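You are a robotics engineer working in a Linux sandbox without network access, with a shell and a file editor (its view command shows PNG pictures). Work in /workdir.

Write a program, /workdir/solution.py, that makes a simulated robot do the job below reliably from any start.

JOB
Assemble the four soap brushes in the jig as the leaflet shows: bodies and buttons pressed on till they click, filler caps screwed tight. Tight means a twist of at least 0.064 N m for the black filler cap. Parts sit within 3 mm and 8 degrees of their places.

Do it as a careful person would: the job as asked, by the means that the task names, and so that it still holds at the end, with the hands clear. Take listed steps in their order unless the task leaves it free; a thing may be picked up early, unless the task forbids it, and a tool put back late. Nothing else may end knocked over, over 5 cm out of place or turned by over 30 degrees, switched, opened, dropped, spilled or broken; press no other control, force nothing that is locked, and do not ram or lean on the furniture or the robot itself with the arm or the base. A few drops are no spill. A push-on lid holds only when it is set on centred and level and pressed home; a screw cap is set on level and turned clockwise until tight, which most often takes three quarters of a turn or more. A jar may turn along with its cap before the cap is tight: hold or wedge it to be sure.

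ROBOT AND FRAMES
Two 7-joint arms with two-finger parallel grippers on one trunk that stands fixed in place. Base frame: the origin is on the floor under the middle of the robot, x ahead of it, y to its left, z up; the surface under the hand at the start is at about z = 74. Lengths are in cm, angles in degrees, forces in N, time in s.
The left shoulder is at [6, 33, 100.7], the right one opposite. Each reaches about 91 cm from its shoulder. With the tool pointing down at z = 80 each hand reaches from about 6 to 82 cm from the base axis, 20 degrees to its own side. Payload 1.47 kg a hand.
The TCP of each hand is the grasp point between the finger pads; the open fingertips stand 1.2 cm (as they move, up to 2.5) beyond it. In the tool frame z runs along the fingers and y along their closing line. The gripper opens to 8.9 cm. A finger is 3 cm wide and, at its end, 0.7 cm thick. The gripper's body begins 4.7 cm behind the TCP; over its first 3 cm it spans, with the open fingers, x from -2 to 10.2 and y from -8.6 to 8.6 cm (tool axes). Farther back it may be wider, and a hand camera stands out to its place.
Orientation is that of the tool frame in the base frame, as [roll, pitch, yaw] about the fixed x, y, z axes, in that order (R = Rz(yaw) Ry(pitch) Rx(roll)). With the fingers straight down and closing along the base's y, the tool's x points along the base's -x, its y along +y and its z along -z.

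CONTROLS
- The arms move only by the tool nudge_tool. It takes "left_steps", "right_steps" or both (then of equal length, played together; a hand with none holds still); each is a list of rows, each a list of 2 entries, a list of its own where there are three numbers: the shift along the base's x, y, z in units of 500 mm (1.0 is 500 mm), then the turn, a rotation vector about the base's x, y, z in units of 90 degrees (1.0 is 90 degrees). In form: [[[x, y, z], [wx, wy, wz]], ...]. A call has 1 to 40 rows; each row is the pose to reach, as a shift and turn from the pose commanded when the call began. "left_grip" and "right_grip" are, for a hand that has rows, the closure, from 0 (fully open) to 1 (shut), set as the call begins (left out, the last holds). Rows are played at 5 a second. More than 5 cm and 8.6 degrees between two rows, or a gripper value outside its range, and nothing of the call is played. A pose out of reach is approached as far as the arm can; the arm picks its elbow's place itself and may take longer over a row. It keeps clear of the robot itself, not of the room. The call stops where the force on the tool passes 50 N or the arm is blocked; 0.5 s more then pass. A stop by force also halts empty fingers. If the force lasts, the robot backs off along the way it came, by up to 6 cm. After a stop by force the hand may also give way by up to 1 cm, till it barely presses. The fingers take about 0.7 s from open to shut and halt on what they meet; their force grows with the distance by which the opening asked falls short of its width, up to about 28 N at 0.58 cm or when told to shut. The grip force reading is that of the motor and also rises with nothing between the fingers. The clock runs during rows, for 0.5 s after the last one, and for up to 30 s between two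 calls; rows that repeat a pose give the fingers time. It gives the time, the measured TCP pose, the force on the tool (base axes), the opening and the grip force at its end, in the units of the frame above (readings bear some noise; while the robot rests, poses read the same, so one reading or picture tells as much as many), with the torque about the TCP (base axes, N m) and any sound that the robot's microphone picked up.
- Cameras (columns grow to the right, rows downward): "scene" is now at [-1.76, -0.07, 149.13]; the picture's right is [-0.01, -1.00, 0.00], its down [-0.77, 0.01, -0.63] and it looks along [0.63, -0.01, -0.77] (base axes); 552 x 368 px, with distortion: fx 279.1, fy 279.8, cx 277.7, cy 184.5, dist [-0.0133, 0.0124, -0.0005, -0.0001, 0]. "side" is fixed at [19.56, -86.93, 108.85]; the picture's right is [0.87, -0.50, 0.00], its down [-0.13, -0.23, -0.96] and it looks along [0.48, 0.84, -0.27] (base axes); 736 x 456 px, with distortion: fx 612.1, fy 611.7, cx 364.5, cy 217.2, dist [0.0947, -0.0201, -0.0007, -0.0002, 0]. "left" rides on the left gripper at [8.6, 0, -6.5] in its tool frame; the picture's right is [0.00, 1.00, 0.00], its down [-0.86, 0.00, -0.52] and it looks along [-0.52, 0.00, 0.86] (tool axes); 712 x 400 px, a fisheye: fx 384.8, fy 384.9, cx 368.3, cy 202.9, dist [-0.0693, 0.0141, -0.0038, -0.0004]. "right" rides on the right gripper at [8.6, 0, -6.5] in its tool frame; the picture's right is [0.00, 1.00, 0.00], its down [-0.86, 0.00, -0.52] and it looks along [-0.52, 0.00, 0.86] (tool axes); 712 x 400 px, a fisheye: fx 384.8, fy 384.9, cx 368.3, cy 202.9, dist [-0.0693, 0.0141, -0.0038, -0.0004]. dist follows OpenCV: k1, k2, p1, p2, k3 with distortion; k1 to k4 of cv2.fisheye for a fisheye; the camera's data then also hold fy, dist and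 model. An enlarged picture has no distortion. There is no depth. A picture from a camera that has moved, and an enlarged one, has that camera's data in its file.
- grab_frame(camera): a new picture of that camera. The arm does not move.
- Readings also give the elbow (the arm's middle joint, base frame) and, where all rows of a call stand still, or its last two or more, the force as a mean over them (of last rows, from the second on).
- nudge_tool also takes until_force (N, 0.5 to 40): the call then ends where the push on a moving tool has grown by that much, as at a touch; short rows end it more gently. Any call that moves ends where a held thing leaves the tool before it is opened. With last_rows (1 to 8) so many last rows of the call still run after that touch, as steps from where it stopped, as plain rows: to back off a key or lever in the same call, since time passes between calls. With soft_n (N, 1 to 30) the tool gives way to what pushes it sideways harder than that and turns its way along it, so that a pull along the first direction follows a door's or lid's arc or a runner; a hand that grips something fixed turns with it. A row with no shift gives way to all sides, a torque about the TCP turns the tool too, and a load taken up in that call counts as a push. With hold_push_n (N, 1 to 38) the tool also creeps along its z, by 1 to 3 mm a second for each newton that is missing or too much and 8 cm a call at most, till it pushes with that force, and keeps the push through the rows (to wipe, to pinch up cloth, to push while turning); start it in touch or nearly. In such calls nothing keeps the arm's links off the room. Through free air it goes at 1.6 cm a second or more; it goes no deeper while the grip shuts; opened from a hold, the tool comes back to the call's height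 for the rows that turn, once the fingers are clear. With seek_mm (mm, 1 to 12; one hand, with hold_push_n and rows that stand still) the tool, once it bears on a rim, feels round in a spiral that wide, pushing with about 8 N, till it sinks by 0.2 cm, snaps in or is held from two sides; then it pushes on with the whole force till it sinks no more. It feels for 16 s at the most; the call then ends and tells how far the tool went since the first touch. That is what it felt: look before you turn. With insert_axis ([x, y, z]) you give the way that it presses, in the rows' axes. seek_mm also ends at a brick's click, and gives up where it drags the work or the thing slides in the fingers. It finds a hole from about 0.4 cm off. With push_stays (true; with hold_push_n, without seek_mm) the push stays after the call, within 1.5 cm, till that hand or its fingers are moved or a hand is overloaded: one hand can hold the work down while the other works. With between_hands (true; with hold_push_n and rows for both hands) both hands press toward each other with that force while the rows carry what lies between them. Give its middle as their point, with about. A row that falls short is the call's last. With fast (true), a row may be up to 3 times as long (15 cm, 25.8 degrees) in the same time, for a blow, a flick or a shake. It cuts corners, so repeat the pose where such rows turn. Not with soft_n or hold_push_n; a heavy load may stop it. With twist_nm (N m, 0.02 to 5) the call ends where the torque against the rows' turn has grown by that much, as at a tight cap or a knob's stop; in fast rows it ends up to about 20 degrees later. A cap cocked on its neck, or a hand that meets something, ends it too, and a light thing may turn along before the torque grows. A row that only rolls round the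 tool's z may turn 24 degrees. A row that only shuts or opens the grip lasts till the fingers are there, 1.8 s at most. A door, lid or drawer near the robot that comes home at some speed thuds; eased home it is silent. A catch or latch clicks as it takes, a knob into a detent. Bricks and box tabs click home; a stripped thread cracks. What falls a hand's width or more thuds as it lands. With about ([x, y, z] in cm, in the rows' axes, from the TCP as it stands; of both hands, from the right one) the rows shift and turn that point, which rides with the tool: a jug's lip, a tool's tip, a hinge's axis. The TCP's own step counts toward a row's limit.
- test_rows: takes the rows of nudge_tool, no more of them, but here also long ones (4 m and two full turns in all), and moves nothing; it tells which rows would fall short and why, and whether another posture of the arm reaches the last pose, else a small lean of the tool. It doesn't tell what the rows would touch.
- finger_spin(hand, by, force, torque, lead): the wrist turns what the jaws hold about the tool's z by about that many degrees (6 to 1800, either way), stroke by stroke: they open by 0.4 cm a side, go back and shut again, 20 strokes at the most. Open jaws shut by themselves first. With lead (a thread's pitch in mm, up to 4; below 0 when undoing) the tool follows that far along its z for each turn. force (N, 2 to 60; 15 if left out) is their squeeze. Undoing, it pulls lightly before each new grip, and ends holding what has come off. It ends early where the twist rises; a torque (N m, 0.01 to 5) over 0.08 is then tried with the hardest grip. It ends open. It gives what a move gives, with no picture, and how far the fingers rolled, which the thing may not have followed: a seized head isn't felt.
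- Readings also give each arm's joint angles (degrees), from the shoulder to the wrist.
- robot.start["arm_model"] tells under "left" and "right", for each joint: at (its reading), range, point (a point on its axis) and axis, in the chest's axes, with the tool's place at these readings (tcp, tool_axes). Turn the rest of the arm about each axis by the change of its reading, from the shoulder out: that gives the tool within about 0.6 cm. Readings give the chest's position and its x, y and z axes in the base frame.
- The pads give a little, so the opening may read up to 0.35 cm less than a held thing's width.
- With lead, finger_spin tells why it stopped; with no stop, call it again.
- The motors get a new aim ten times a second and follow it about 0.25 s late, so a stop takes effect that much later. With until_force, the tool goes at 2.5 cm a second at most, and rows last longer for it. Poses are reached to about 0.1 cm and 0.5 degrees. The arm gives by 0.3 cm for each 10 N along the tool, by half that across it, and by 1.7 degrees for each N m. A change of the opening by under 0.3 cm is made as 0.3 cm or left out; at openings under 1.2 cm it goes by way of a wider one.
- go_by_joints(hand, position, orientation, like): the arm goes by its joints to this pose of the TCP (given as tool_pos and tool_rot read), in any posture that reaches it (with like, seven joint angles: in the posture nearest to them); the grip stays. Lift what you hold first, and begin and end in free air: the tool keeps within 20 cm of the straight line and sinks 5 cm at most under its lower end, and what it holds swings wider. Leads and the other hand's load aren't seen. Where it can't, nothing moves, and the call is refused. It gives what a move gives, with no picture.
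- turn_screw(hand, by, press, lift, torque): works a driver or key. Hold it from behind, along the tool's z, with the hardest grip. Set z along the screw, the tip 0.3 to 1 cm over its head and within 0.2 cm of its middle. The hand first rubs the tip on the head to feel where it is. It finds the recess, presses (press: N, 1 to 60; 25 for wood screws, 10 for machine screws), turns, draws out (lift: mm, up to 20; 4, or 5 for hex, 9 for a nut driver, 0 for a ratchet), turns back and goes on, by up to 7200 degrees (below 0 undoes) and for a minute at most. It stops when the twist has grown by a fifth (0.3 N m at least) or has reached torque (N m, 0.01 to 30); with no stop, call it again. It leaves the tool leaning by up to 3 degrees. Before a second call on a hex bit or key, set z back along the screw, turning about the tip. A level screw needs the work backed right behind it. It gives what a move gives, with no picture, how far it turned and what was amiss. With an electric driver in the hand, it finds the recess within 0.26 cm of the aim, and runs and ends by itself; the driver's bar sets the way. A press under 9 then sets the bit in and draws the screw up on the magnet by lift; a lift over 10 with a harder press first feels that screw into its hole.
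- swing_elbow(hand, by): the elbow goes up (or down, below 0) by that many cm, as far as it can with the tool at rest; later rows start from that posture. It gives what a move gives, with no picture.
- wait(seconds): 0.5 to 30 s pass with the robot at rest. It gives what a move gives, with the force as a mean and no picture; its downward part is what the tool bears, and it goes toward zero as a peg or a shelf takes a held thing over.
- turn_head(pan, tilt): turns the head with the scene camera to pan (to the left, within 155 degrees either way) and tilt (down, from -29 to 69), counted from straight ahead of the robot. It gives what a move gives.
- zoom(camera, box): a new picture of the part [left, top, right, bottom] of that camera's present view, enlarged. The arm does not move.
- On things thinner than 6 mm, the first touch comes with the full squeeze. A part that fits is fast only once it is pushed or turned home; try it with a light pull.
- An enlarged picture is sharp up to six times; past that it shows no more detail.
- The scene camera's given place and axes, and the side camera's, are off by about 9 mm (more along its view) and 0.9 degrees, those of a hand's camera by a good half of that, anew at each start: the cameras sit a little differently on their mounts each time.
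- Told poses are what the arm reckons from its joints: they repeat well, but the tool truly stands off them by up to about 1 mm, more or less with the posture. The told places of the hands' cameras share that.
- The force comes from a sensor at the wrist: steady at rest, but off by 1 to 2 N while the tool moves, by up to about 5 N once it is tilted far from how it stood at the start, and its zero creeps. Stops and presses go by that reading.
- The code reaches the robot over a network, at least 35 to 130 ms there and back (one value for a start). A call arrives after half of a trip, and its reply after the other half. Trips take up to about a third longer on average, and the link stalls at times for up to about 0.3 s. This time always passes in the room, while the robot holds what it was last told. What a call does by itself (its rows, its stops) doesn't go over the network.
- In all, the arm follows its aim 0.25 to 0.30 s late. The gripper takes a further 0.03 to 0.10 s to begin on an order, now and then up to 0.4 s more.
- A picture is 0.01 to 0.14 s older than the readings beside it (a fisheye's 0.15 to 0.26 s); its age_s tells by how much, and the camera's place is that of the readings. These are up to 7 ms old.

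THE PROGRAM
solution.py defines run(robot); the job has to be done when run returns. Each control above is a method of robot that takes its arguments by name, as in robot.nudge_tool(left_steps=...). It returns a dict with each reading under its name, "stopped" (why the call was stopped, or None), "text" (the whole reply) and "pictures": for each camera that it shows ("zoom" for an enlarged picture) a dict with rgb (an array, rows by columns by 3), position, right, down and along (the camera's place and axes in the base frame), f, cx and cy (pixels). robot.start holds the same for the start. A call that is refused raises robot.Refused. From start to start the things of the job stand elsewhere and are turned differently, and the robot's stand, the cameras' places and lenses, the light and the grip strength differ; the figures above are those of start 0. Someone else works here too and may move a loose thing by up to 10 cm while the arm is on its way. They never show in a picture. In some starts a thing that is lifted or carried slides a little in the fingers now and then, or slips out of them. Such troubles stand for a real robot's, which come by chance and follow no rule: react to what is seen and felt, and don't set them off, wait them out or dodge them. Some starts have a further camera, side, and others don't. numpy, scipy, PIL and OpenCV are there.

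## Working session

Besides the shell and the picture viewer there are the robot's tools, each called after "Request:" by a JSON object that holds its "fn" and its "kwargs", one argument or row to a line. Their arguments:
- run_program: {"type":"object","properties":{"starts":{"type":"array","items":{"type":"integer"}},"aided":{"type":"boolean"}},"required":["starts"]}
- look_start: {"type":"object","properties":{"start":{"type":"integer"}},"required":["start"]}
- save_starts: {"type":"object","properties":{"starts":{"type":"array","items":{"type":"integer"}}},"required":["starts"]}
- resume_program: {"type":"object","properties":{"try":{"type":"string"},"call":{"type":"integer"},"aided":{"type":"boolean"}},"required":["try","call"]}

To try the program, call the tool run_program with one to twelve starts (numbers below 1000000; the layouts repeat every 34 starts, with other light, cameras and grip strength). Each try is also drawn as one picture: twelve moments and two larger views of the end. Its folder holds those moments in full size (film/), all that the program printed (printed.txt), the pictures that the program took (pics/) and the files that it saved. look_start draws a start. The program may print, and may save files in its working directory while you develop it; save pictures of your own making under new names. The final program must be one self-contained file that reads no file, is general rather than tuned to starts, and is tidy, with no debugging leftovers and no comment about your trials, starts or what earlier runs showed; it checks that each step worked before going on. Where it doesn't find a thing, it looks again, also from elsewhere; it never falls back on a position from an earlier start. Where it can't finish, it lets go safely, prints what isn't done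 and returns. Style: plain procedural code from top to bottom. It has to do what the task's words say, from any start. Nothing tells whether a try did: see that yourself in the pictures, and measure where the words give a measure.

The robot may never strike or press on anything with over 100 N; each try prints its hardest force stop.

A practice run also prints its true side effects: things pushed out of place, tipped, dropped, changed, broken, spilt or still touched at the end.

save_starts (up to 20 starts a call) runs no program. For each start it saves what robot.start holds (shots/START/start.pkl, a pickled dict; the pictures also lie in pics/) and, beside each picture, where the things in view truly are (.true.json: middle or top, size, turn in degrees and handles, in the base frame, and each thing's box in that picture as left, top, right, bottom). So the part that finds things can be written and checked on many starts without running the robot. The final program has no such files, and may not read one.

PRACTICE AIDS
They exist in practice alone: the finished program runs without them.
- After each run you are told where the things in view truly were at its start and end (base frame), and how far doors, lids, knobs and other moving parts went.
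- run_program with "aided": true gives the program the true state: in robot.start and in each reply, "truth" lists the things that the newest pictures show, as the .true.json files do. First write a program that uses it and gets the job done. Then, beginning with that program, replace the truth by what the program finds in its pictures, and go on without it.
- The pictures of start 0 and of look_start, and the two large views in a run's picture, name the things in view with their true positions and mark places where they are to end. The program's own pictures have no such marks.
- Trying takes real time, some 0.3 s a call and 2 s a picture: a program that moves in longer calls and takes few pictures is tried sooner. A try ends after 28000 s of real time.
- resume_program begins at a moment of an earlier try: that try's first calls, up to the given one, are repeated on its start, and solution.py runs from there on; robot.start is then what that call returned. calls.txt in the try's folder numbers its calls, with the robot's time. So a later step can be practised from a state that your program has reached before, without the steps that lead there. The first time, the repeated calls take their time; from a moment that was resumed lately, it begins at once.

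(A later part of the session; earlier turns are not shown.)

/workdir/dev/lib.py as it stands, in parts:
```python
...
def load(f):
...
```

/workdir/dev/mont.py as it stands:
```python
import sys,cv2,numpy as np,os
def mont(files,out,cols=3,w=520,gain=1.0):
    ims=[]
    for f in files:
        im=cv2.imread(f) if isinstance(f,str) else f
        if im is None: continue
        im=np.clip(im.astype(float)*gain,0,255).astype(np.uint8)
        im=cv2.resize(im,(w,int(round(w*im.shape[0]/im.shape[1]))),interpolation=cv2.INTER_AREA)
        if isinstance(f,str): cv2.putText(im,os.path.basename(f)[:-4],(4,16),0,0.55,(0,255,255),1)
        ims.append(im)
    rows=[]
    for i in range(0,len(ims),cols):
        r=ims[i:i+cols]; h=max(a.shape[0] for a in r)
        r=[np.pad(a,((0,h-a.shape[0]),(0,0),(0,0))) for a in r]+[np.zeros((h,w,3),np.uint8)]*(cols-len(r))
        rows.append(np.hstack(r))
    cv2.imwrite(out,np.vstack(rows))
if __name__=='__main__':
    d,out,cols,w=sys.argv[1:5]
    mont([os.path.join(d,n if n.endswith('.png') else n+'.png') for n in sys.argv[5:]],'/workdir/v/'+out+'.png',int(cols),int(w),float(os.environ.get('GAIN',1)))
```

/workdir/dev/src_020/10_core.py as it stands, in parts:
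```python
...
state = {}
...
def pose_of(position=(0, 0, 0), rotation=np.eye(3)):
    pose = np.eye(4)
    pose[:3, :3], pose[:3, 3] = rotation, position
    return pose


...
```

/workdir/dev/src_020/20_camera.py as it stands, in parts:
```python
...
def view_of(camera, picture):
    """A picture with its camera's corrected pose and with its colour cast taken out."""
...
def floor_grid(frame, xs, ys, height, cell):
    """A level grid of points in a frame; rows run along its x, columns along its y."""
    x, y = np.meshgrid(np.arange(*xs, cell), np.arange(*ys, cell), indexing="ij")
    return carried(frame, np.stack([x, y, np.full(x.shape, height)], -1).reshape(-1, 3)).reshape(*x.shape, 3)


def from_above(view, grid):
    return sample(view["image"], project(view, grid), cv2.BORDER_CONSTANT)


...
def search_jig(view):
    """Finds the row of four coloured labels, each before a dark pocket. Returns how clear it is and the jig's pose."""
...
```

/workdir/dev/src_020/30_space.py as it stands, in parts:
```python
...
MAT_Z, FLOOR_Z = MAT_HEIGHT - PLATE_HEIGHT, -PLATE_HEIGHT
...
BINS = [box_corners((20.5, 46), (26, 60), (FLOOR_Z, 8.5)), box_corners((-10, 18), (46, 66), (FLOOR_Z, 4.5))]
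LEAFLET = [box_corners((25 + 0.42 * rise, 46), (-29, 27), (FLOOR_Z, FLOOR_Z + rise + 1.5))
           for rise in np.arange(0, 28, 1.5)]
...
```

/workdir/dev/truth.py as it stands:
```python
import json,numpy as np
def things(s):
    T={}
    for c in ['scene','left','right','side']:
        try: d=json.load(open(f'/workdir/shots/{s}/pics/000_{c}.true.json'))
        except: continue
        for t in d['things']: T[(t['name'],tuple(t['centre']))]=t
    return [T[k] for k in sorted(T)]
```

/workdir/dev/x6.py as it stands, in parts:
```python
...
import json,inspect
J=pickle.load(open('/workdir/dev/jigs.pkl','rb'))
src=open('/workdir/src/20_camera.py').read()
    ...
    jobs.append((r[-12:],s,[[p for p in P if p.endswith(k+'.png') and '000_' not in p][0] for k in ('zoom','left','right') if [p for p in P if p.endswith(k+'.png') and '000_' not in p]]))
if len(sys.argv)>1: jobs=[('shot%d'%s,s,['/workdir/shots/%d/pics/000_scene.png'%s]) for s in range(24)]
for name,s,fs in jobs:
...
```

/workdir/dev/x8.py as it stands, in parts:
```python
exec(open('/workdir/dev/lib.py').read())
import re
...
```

View /tmp/v.png

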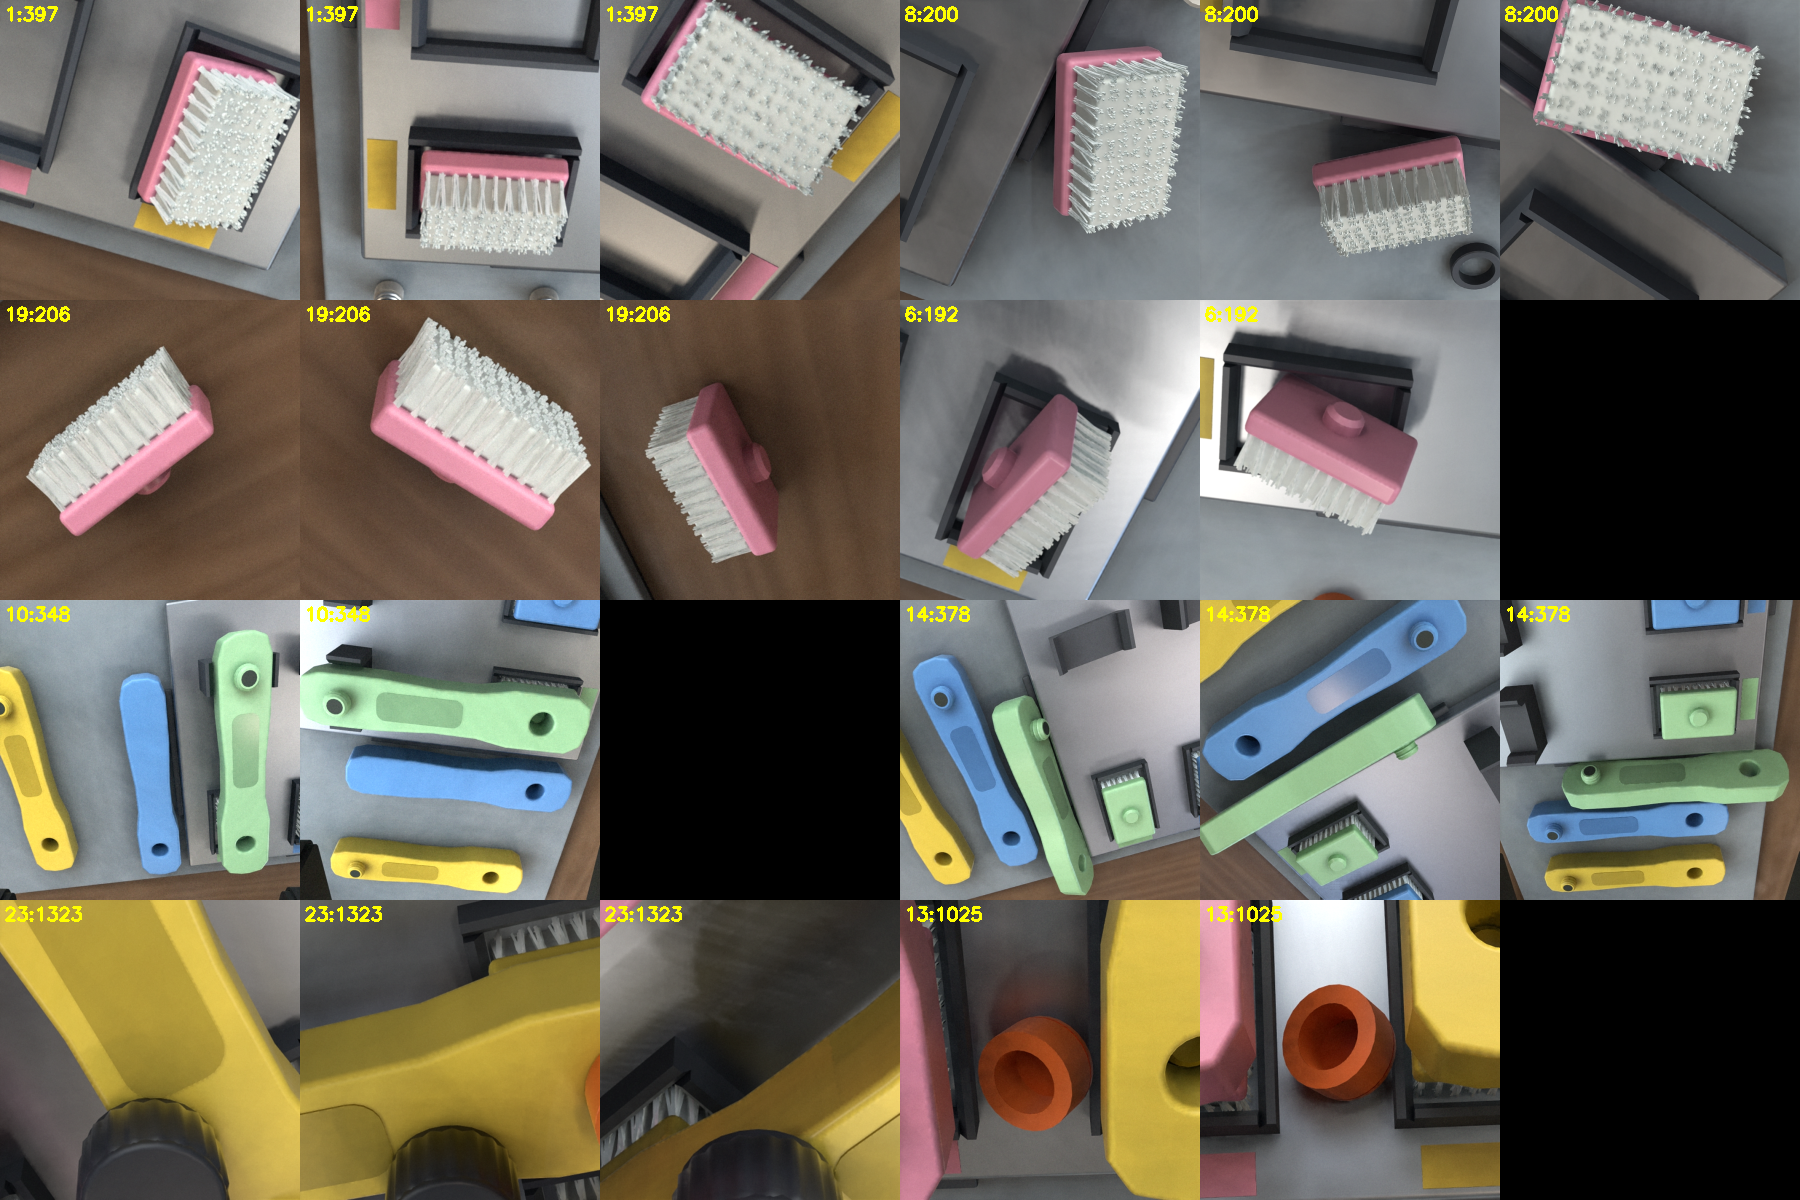

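```bash
cd /workdir; grep -n "pad blue\|survey" runs/020_start1/log.txt | head -5 | cut -c1-170; cat > dev/x10.py <<'E'
exec(open('/workdir/dev/lib.py').read())
import json
J=pickle.load(open('/workdir/dev/jigs.pkl','rb'))
state.update(mount_error={c:np.eye(4) for c in ('scene','left','right')},white={c:np.ones(3,np.float32) for c in ('scene','left','right')})
ims=[]
for s in range(24):
    f='/workdir/shots/%d/pics/000_scene.png'%s
    p=json.load(open(f[:-4]+'.json')); p['rgb']=cv2.imread(f)[...,::-1]; v=view_of('scene',p)
    c,j=search_jig(v); j=pose_of(j[:3,3])
    grid=floor_grid(j,(-36,48),(-66,70),FLOOR_Z,0.3)
    im=np.uint8(np.clip(from_above(v,grid)[::-1,::-1,::-1]*1.3,0,255)).copy()
    P=lambda x,y:(int((70-y)/0.3),int((48-x)/0.3))
    for b in BINS+LEAFLET[:1]: cv2.rectangle(im,P(*b[:,:2].min(0)),P(*b[:,:2].max(0)),(0,0,255),1)
    cv2.putText(im,str(s),(4,270),0,0.6,(0,255,255),2); ims.append(im)
mont(ims,'/tmp/v.png',4,453)
E
python dev/x10.py
```

```text
21:  72.9 #40       dump d001_survey
22:  72.9 #41       dump d002_survey
23:  72.9 #41 survey [('pad', 4), ('body', 4), ('plunger', 12), ('button', 4), ('cap', 9)]
50: 158.2 #77 locate pad blue right [ 80.24 -24.44  75.89] 1.70 -> [ 80.01 -24.54  77.56] tilt 162.9 dir -176 yaw -89.8 share 0.59 | err [-5.87  1.53  1.01] true tilt 0 y
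53: 166.3 #79 locate pad blue right [ 80.24 -24.44  75.89] 1.70 -> [ 80.09 -24.54  77.48] tilt 159.7 dir -177 yaw -89.8 share 0.51 | err [-5.86  1.53  0.96] true tilt 0 y
```

View /tmp/v.png

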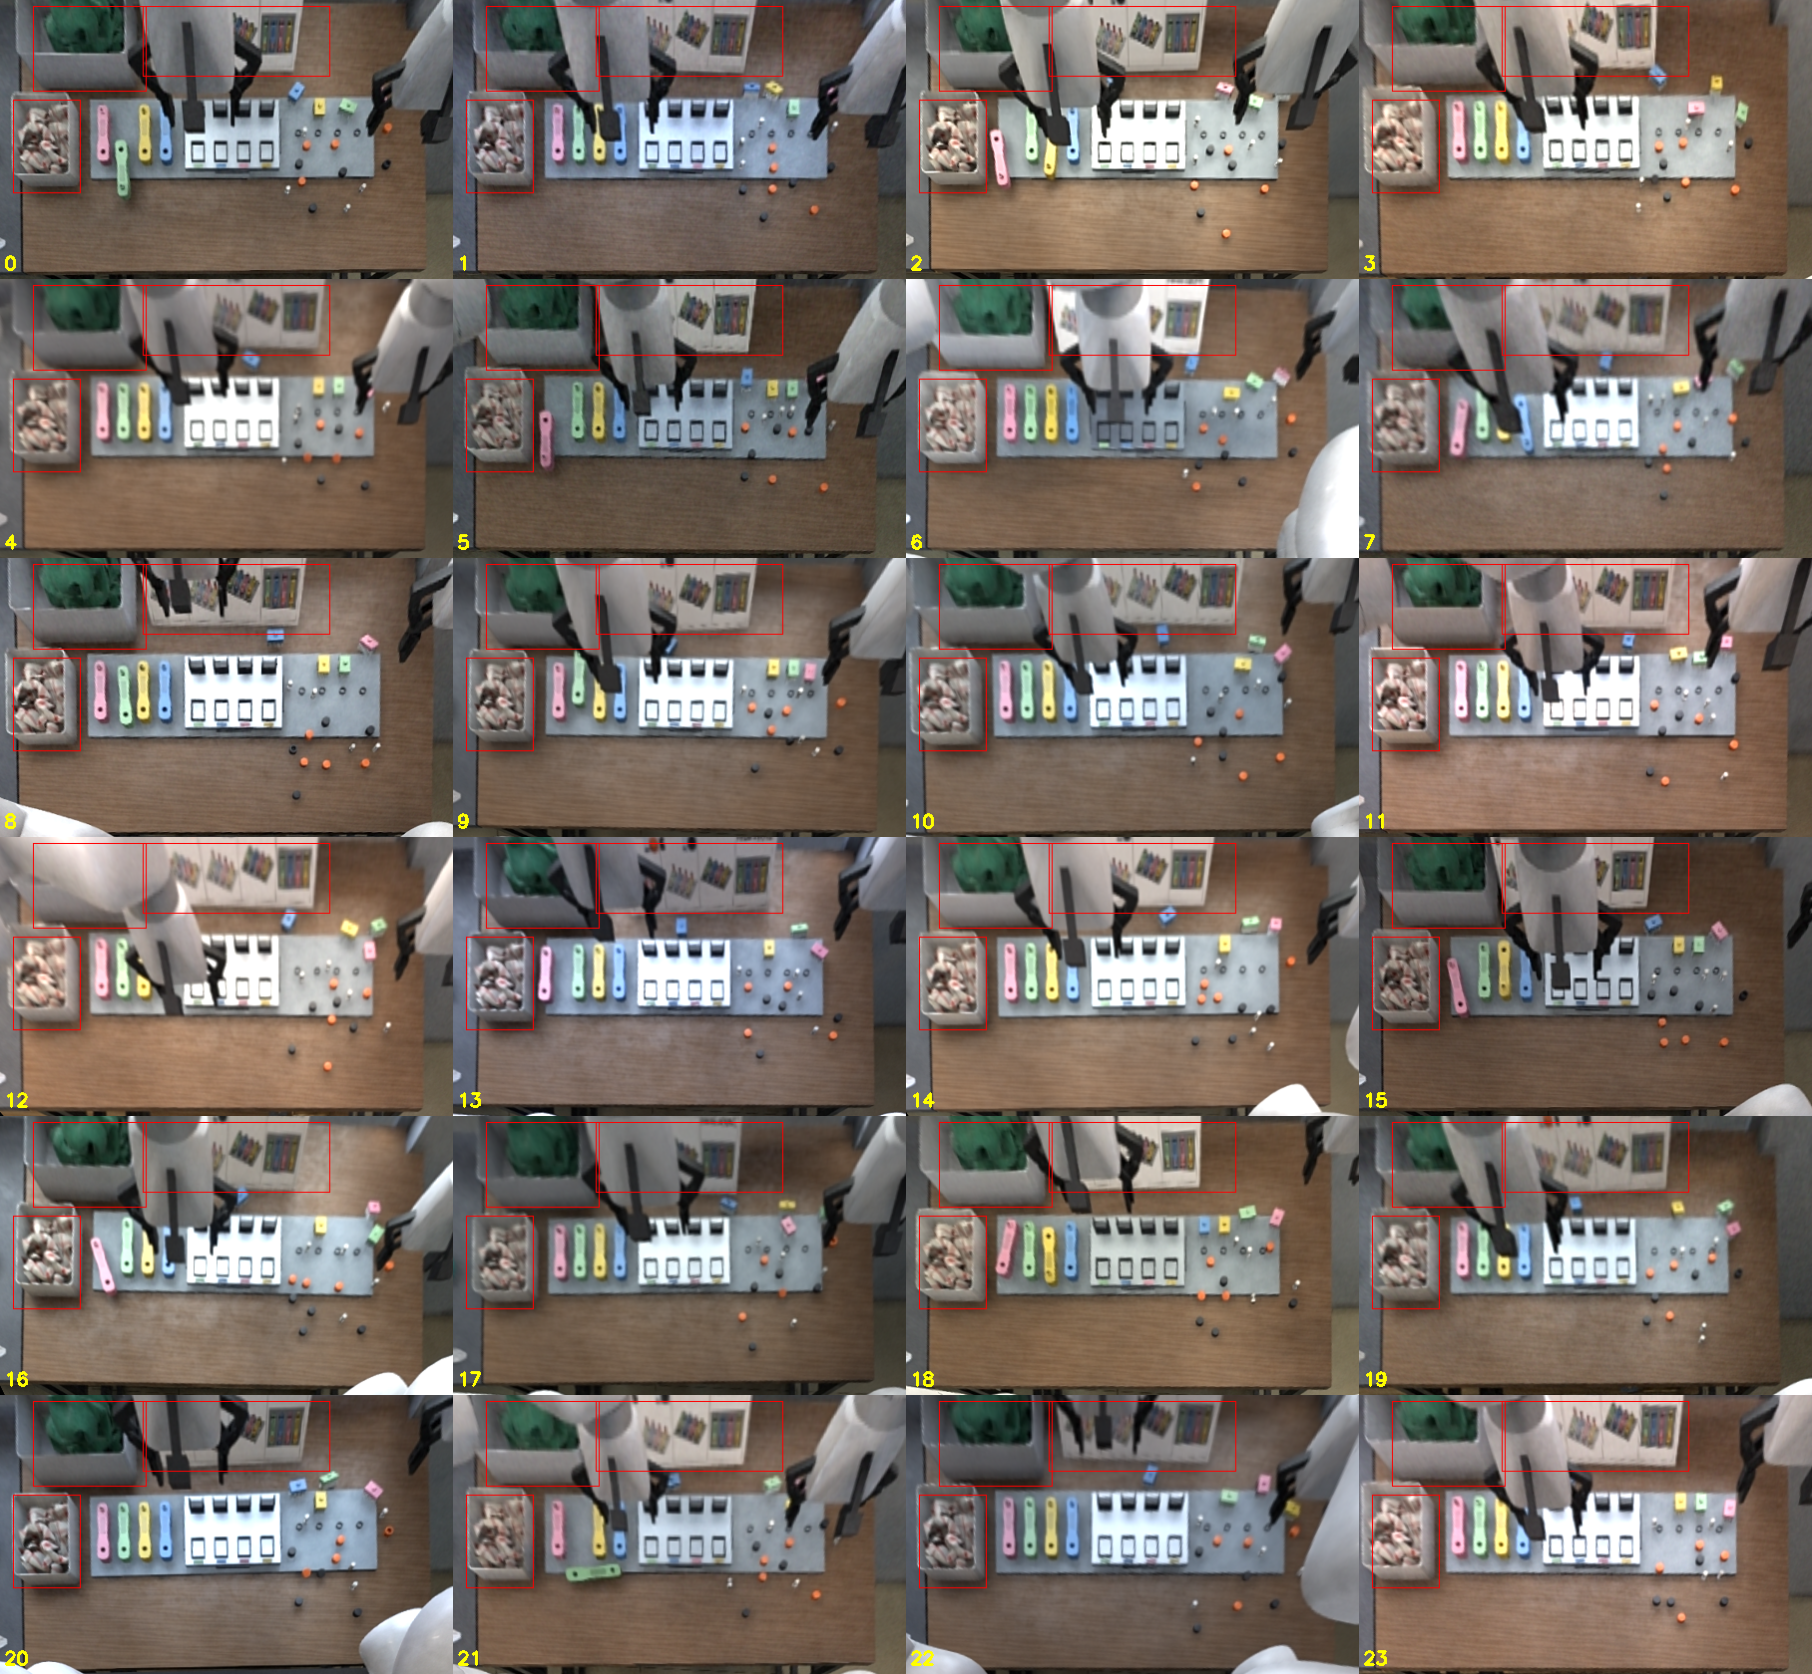

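```bash
cd /workdir && wc -l src/*.py && cat src/00* src/10_core.py src/20_camera.py
```

```text
  206 src/10_core.py
  194 src/20_camera.py
  201 src/30_space.py
  253 src/35_shapes.py
   91 src/40_bench.py
  175 src/45_stock.py
  155 src/50_plan.py
  148 src/60_hands.py
  221 src/65_seat.py
   75 src/70_run.py
   75 src/dev_log.py
 1794 total
"""Assembles four soap brushes in their jig, in the order of the leaflet.

Lengths are in cm, angles in degrees, forces in N. A pose is a 4 x 4 matrix. The jig's frame has
its origin on the plate in the middle of the row of pockets, with x toward the cradles. A part's
frame has its origin in the middle of its underside (a body's: under its bore), with z upward.
"""
import cv2
import numpy as np
from scipy import ndimage
from scipy.optimize import least_squares
from scipy.spatial.transform import Rotation

HANDS = ("left", "right")
SHOULDER = {"left": np.array([6.0, 33.0, 100.7]), "right": np.array([6.0, -33.0, 100.7])}
FULL_OPENING = 8.88
UP = np.array([0.0, 0.0, 1.0])
HUES = {"green": 122.0, "blue": 211.0, "pink": 341.0, "yellow": 49.0, "orange": 17.0}
BRUSH_COLOURS = ("green", "blue", "pink", "yellow")
KINDS = ("pad", "body", "plunger", "button", "cap")
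ROUND = {"plunger": "white", "button": "orange", "cap": "black"}

TABLE_Z = 74.0
PLATE_HEIGHT = 2.1
MAT_HEIGHT = 0.9
STATION_Y = (9.9, 3.3, -3.3, -9.9)
LABEL_X = -3.72
NECK_X = 11.2

state = {}


# ---------------------------------------------------------------- geometry

def turn(axis, angle):
    """Rotation matrix about a named base axis or about a vector."""
    if isinstance(axis, str):
        axis = np.eye(3)["xyz".index(axis)]
    return Rotation.from_rotvec(np.asarray(axis, float) * angle, degrees=True).as_matrix()


def pose_of(position=(0, 0, 0), rotation=np.eye(3)):
    pose = np.eye(4)
    pose[:3, :3], pose[:3, 3] = rotation, position
    return pose


def shifted(pose, shift):
    return pose_of(pose[:3, 3] + shift, pose[:3, :3])


def inverse(pose):
    return np.linalg.inv(pose)


def carried(pose, points):
    """Points given in a frame, expressed outside it. Takes one pose or a stack of them."""
    points = np.asarray(points, float)
    origin = pose[..., :3, 3] if points.ndim == 1 else pose[..., None, :3, 3]
    return points @ np.swapaxes(pose[..., :3, :3], -1, -2) + origin


def unit(vectors):
    return vectors / np.maximum(np.linalg.norm(vectors, axis=-1, keepdims=True), 1e-9)


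def wrap(angle):
    return (angle + 180.0) % 360.0 - 180.0


def heading(vectors):
    return np.degrees(np.arctan2(vectors[..., 1], vectors[..., 0]))


def angle_between(first, second):
    return np.degrees(np.arccos(np.clip(np.sum(first * second, axis=-1), -1.0, 1.0)))


def rotation_vector(rotation):
    return Rotation.from_matrix(rotation).as_rotvec(degrees=True)


def tool_rotation(yaw, tilt=0.0):
    """Fingers down with the camera on the side that yaw points to; tilt swings them that way."""
    return turn("z", yaw) @ turn("y", -tilt) @ np.diag([1.0, -1.0, -1.0])


def fingertip(width):
    """How far the fingertips stand beyond the TCP at an opening."""
    return np.interp(width, [0, 1.2, 2.2, 3.2, 4, 5, 7, FULL_OPENING],
                     [2.46, 2.53, 2.53, 2.5, 2.44, 2.27, 1.89, 1.24])


CAMERA_MOUNT = pose_of([8.62, 0.0, -6.45], turn("y", -31.2) @ turn("z", 90))


# ---------------------------------------------------------------- moving the arms

def command(name, **arguments):
    state["reply"] = getattr(state["robot"], name)(**arguments)
    return state["reply"]


def reading(hand, name):
    return np.array(state["reply"][hand + "_" + name], float)


def tool_pose(hand):
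    rotation = Rotation.from_euler("xyz", reading(hand, "tool_rot"), degrees=True)
    return pose_of(reading(hand, "tool_pos"), rotation.as_matrix())


def rows_for(poses, base):
    return [[((pose[:3, 3] - base[:3, 3]) / 50).tolist(),
             (rotation_vector(pose[:3, :3] @ base[:3, :3].T) / 90).tolist()] for pose in poses]


def play(hand, poses, width=None, loaded=False, **options):
    """Plays poses as rows and keeps track of the commanded pose. Returns why it stopped, if so."""
    if width is not None:
        options[hand + "_grip"] = float(np.clip(1 - width / FULL_OPENING, 0, 1))
    options[hand + "_steps"] = rows_for(poses, state["aim"][hand])
    reply = command("nudge_tool", **options)
    state["clicked"] |= "heard: snap" in reply["text"]
    error = tool_pose(hand)[:3, 3] - poses[-1][:3, 3]
    twist = rotation_vector(tool_pose(hand)[:3, :3] @ poses[-1][:3, :3].T)
    short = "out of reach" in reply["text"] if loaded else np.linalg.norm(error) > 0.5 or np.linalg.norm(twist) > 4
    if reply["stopped"] or short:
        if not reply["stopped"]: log("      SHORT", error, twist, reading(hand, "joint angles"))  # DEV
        state["aim"][hand], state["trust"][hand] = tool_pose(hand), 1
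        return reply["stopped"] or "fell short"
    state["aim"][hand] = poses[-1]
    if not loaded:
        state["trust"][hand] = min(state["trust"][hand] + 1, 4)
        share = 1 / state["trust"][hand]
        state["aim"][hand] = pose_of(poses[-1][:3, 3] + share * error,
                                     turn(twist, share / 2) @ poses[-1][:3, :3])
    return None


def lean_and_yaw(pose):
    """Splits the tool's orientation into a lean (a level rotation vector) and a yaw."""
    axis = np.cross(-UP, pose[:3, 2])
    lean = unit(axis) * angle_between(-UP, pose[:3, 2])
    return lean, heading(turn(lean, -1) @ pose[:3, 0])


def between(hand, start, end, step=4.0, wrist=0.0):
    """Rows from start to end. The yaw goes the way round that keeps the last joint in range."""
    (lean0, yaw0), (lean1, yaw1) = lean_and_yaw(start), lean_and_yaw(end)
    bearing0, bearing1 = (heading(pose[:3, 3] - SHOULDER[hand]) for pose in (start, end))
    yaw0 = bearing0 + wrist + wrap(yaw0 - bearing0 - wrist)
    yaw1 = bearing1 + wrap(yaw1 - bearing1)
    if abs(wrap(yaw1 - yaw0)) < 20:
        yaw1 = yaw0 + wrap(yaw1 - yaw0)
    way = end[:3, 3] - start[:3, 3]
    count = int(max(np.linalg.norm(way) / step,
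                    np.hypot(np.linalg.norm(lean1 - lean0), yaw1 - yaw0) / 7.5)) + 1
    return [pose_of(start[:3, 3] + way * share,
                    turn(lean0 + (lean1 - lean0) * share, 1)
                    @ tool_rotation(yaw0 + (yaw1 - yaw0) * share))
            for share in np.arange(1, count + 1) / count]


def move(hand, *waypoints, width=None, settle=0, step=4.0):
    """Goes through free air by straight legs. Returns why it stopped, if it did."""
    wrist = reading(hand, "joint angles")[6] * (1 if hand == "left" else -1)
    poses, start = [], state["aim"][hand]
    for waypoint in waypoints:
        leg = between(hand, start, waypoint, step, wrist if abs(wrist) > 120 else 0.0)
        if len(leg) > 2:
            leg = (between(hand, start, leg[0], step / 2, wrist) + leg[1:-1]
                   + between(hand, leg[-2], waypoint, step / 2.5))
        poses += leg
        start = waypoint
    poses += [start] * settle
    while poses:
        turns = [np.linalg.norm(row[1]) for row in rows_for(poses[:40], state["aim"][hand])]
        count = next((index for index, size in enumerate(turns) if size > 1.8), len(turns))
        stopped = play(hand, poses[:count], width)
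        if stopped:
            return stopped
        poses = poses[count:]
    return None


def swing_to(hand, pose):
    """Goes by the joints into the posture with the elbow up, which rows alone would drift away from."""
    side, bearing = (1 if hand == "right" else -1), heading(pose[:3, 3] - SHOULDER[hand])
    like = [side * bearing, 0, 0, 120, 0, 70, side * wrap(bearing - lean_and_yaw(pose)[1])]
    try:
        command("go_by_joints", hand=hand, position=pose[:3, 3].tolist(), like=[float(angle) for angle in like],
                orientation=Rotation.from_matrix(pose[:3, :3]).as_euler("xyz", degrees=True).tolist())
        log("      swing", hand, tool_pose(hand)[:3, 3], reading(hand, "joint angles"))
        state["aim"][hand], state["trust"][hand] = tool_pose(hand), 1
    except state["robot"].Refused:
        log("      SWING REFUSED", hand, tool_pose(hand)[:3, 3], reading(hand, "joint angles"), traceback.format_exc()[-200:])
        move(hand, pose)


def wound_up(hand, limits):
    """Whether one of the four joints that turn about the arm's length has gone beyond its limit."""
    return np.any(np.abs(reading(hand, "joint angles")[::2]) > limits)


def set_width(hand, width):
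    return play(hand, [state["aim"][hand]], width, loaded=True)


# ---------------------------------------------------------------- cameras

def view_of(camera, picture):
    """A picture with its camera's corrected pose and with its colour cast taken out."""
    axes = np.array([picture["right"], picture["down"], picture["along"]], float).T
    told = pose_of(picture["position"], Rotation.from_matrix(axes).as_matrix())
    return {"camera": camera, "told": told, "pose": told @ state["mount_error"][camera],
            "image": picture["rgb"].astype(np.float32) * state["white"][camera],
            "focal": np.array([picture["f"], picture.get("fy", picture["f"])]),
            "middle": np.array([picture["cx"], picture["cy"]]),
            "model": picture.get("model"), "dist": picture.get("dist")}


def project(view, points):
    local = (np.asarray(points, float) - view["pose"][:3, 3]) @ view["pose"][:3, :3]
    flat = local[..., :2] / np.maximum(local[..., 2:], 1e-3)
    radius = np.maximum(np.linalg.norm(flat, axis=-1, keepdims=True), 1e-9)
    if view["model"] == "fisheye":
        angle = np.arctan(radius)
        flat = flat * angle / radius * np.polyval([*view["dist"][::-1], 1.0], angle ** 2)
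    elif view["model"]:
        flat = flat * np.polyval([view["dist"][1], view["dist"][0], 1.0], radius ** 2)
    return flat * view["focal"] + view["middle"]


def in_picture(view, pixels, margin=2):
    size = np.array(view["image"].shape[1::-1])
    return np.all((pixels > margin) & (pixels < size - 1 - margin), axis=-1)


def sample(image, pixels, border=cv2.BORDER_REPLICATE):
    """Reads an image at a two-dimensional array of pixels."""
    pixels = np.clip(pixels, -5000, 5000).astype(np.float32)
    return cv2.remap(image, pixels[..., 0], pixels[..., 1], cv2.INTER_LINEAR, borderMode=border)


def take(camera, points=None):
    """A new picture; with points, enlarged on them. A hand's picture is placed by its tool's readings."""
    robot, lens = state["robot"], state["lens"][camera]
    told = tool_pose(camera) @ CAMERA_MOUNT if camera in HANDS else lens["told"]
    if points is None:
        picture = robot.grab_frame(camera=camera)["pictures"][camera]
    else:
        pixels = project(dict(lens, pose=told @ state["mount_error"][camera]), points)
        size = np.array(lens["image"].shape[1::-1])
        low = np.clip(pixels.min(0), 0, size - 40)
        high = np.clip(pixels.max(0), low + 40, size)
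        picture = robot.zoom(camera=camera, box=[int(value) for value in (*low, *high)])["pictures"]["zoom"]
    if camera in HANDS:
        state["offsets"][camera].append(told[:3, 3] - picture["position"])
        picture = dict(picture, position=picture["position"] + np.median(state["offsets"][camera][-7:], axis=0))
        log("      mount", camera, state["offsets"][camera][-1], told[:3, 3])
    view = view_of(camera, picture)
    if points is None:
        state["lens"][camera] = view
    return view


def around(point, radius):
    return point + radius * np.vstack([np.eye(3), -np.eye(3)])


def floor_grid(frame, xs, ys, height, cell):
    """A level grid of points in a frame; rows run along its x, columns along its y."""
    x, y = np.meshgrid(np.arange(*xs, cell), np.arange(*ys, cell), indexing="ij")
    return carried(frame, np.stack([x, y, np.full(x.shape, height)], -1).reshape(-1, 3)).reshape(*x.shape, 3)


def from_above(view, grid):
    return sample(view["image"], project(view, grid), cv2.BORDER_CONSTANT)


def blur(image, sigma):
    return cv2.GaussianBlur(image.astype(np.float32), (0, 0), sigma)


def ramp(values, low, high):
    return np.clip((values - low) / (high - low), 0, 1)


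def hue_and_saturation(image):
    """Brightness beyond that of matt plastic counts as sheen and does not lessen the saturation."""
    hsv = cv2.cvtColor(np.maximum(image, 1).astype(np.float32), cv2.COLOR_RGB2HSV)
    return hsv[..., 0], hsv[..., 1] * hsv[..., 2] / (np.minimum(hsv[..., 2], 150) + 8)


def colour_mask(image, colour):
    """How much each pixel looks like the plastic of that colour, from 0 to 1."""
    hue, saturation = hue_and_saturation(image)
    if colour == "black":
        return ramp(image[..., 0], 105, 80) * ramp(image[..., 0] / (image[..., 2] + 6), 1.3, 1.1)
    if colour == "white":
        return ramp(image[..., 0], 70, 95) * ramp(saturation, 0.32, 0.22)
    spread, least = {"green": (45, 0.15), "blue": (28, 0.30), "pink": (22, 0.2),
                     "yellow": (13, 0.42), "orange": (16, 0.58)}[colour]
    return (ramp(np.abs(wrap(hue - HUES[colour])), spread + 4, spread - 4)
            * ramp(saturation, least - 0.05, least + 0.05))


# ---------------------------------------------------------------- finding the jig

def label_points(jig):
    return carried(jig, [[LABEL_X, y, 0.05] for y in STATION_Y])


def tint_of(image):
    """Colour without brightness; a colour cast only adds a constant to it."""
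    logs = np.log(image + 12)
    return logs - logs.mean(-1, keepdims=True)


def label_tints():
    """The direction in which each label's colour differs from grey, one column a colour."""
    hsv = np.float32([[[HUES[colour], 0.5, 200] for colour in BRUSH_COLOURS]])
    return unit(tint_of(cv2.cvtColor(hsv, cv2.COLOR_HSV2RGB)[0])).T


def search_jig(view):
    """Finds the row of four coloured labels, each before a dark pocket. Returns how clear it is and the jig's pose."""
    cell, best = 0.2, (0.0, None)
    for yaw in range(-30, 31, 3):
        frame = pose_of([60, 0, TABLE_Z + PLATE_HEIGHT], turn("z", yaw))
        grid = floor_grid(frame, (-35, 35), (-50, 50), 0, cell)
        image = cv2.blur(from_above(view, grid), (11, 3))
        tint, level = tint_of(image) @ label_tints(), np.log(image.mean(-1) + 12)
        beside = [np.roll(tint, shift, (0, 1)) for shift in ((0, 16), (0, -16), (8, 0), (-8, 0))]
        wall = np.min([np.roll(level, -behind, 0) for behind in range(5, 10)], axis=0)
        floor = np.max([np.roll(level, -behind, 0) for behind in range(14, 26, 2)], axis=0)
        label = (tint - np.max(beside, axis=0)) * ramp(floor - wall, 0.3, 0.7)[..., None]
        stations = np.array([np.roll(label, -round(y / cell), 1) for y in STATION_Y])
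        row = np.minimum(stations.max(-1).min(0), stations.max(0).min(-1))
        if row.max() > best[0]:
            middle = grid[np.unravel_index(row.argmax(), row.shape)]
            best = (row.max(), pose_of(middle, frame[:3, :3]) @ pose_of([-LABEL_X, 0, 0]))
    return best


def find_labels(view, jig, slack):
    """The pixel and the colour of each label that is wholly seen within slack of its place."""
    cell, found = 0.04, {}
    for index, y in enumerate(STATION_Y):
        eye = carried(inverse(jig), view["pose"][:3, 3])
        grid = floor_grid(jig, (LABEL_X - 1 - slack, LABEL_X + 1 + slack), (y - 3.2, y + 3.2), 0.05, cell)
        if eye[0] - LABEL_X > 0.36 * eye[2] or not in_picture(view, project(view, grid[40:-40, 30:-30])).all():
            continue
        image = blur(from_above(view, grid), 1.5)
        shade = image / np.maximum(image.mean(-1, keepdims=True), 0.6 * np.percentile(image, 75))
        shade -= shade.mean(-1, keepdims=True)
        strengths = (shade - np.median(shade, axis=(0, 1))) @ label_tints()
        for colour, strength in zip(BRUSH_COLOURS, np.moveaxis(strengths, -1, 0)):
            level = np.sort(strength, axis=None)[-int(1.2 / cell ** 2)]
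            count, _, boxes, middles = cv2.connectedComponentsWithStats(np.uint8(strength > 0.55 * level))
            for box, middle in zip(boxes[1:count] * cell, middles[1:count]):
                whole = 2.5 < box[2] < 3.3 and 0.7 < box[3] < 1.6 and box[4] * cell > 0.7 * box[2] * box[3]
                if whole and level > found.get(index, (0.1,))[0]:
                    point = sample(grid.astype(np.float32), middle[None, None])[0, 0]
                    found[index] = (level, project(view, point), colour)
    return {index: label[1:] for index, label in found.items()}


def mount_pose(error):
    return pose_of(error[:3], turn(error[3:6], 1))


def fit_mount(views, labels, jig, jig_is_known):
    """Fits a camera's mounting error, and the jig's pose unless it is known, to the labels' pixels."""
    def jig_pose(values):
        return pose_of(jig[:3, 3] + values[6:9], turn("z", values[9]) @ jig[:3, :3])

    def misfit(values):
        points, gaps = label_points(jig_pose(values)), []
        for view, found in zip(views, labels):
            pixels = project(dict(view, pose=view["told"] @ mount_pose(values)), points)
            gaps += [pixels[index] - pixel for index, (pixel, _) in found.items()]
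        spread = [0.5] * 6 + ([0.001] * 4 if jig_is_known else [5, 5, 0.04, 5])
        return np.concatenate(gaps + [0.5 * values / spread])

    result = least_squares(misfit, np.zeros(10), loss="soft_l1")
    return mount_pose(result.x), jig_pose(result.x), np.median(np.abs(result.fun[:-10]))


def balance_white(camera, views, jig):
    """Sets a camera's colour gains so that the mat beside the jig shows as a faintly blue mid grey."""
    colours = []
    for view in views:
        grid = floor_grid(jig, (-6, 16), (-41, 41), MAT_HEIGHT - PLATE_HEIGHT, 0.5)
        beside = np.abs(carried(inverse(jig), grid.reshape(-1, 3))[:, 1]) > 16
        image = from_above(view, grid).reshape(-1, 3)
        colours.append(image[beside & (image.min(-1) > 50)])
    mat = np.concatenate(colours)
    tint, level = np.median(tint_of(mat), axis=0), np.median(mat.mean(-1))
    state["white"][camera] *= np.float32([0.955, 1.01, 1.035] / np.exp(1.1 * tint) * 125 / level)cat: 'src/00*': No such file or directory
```

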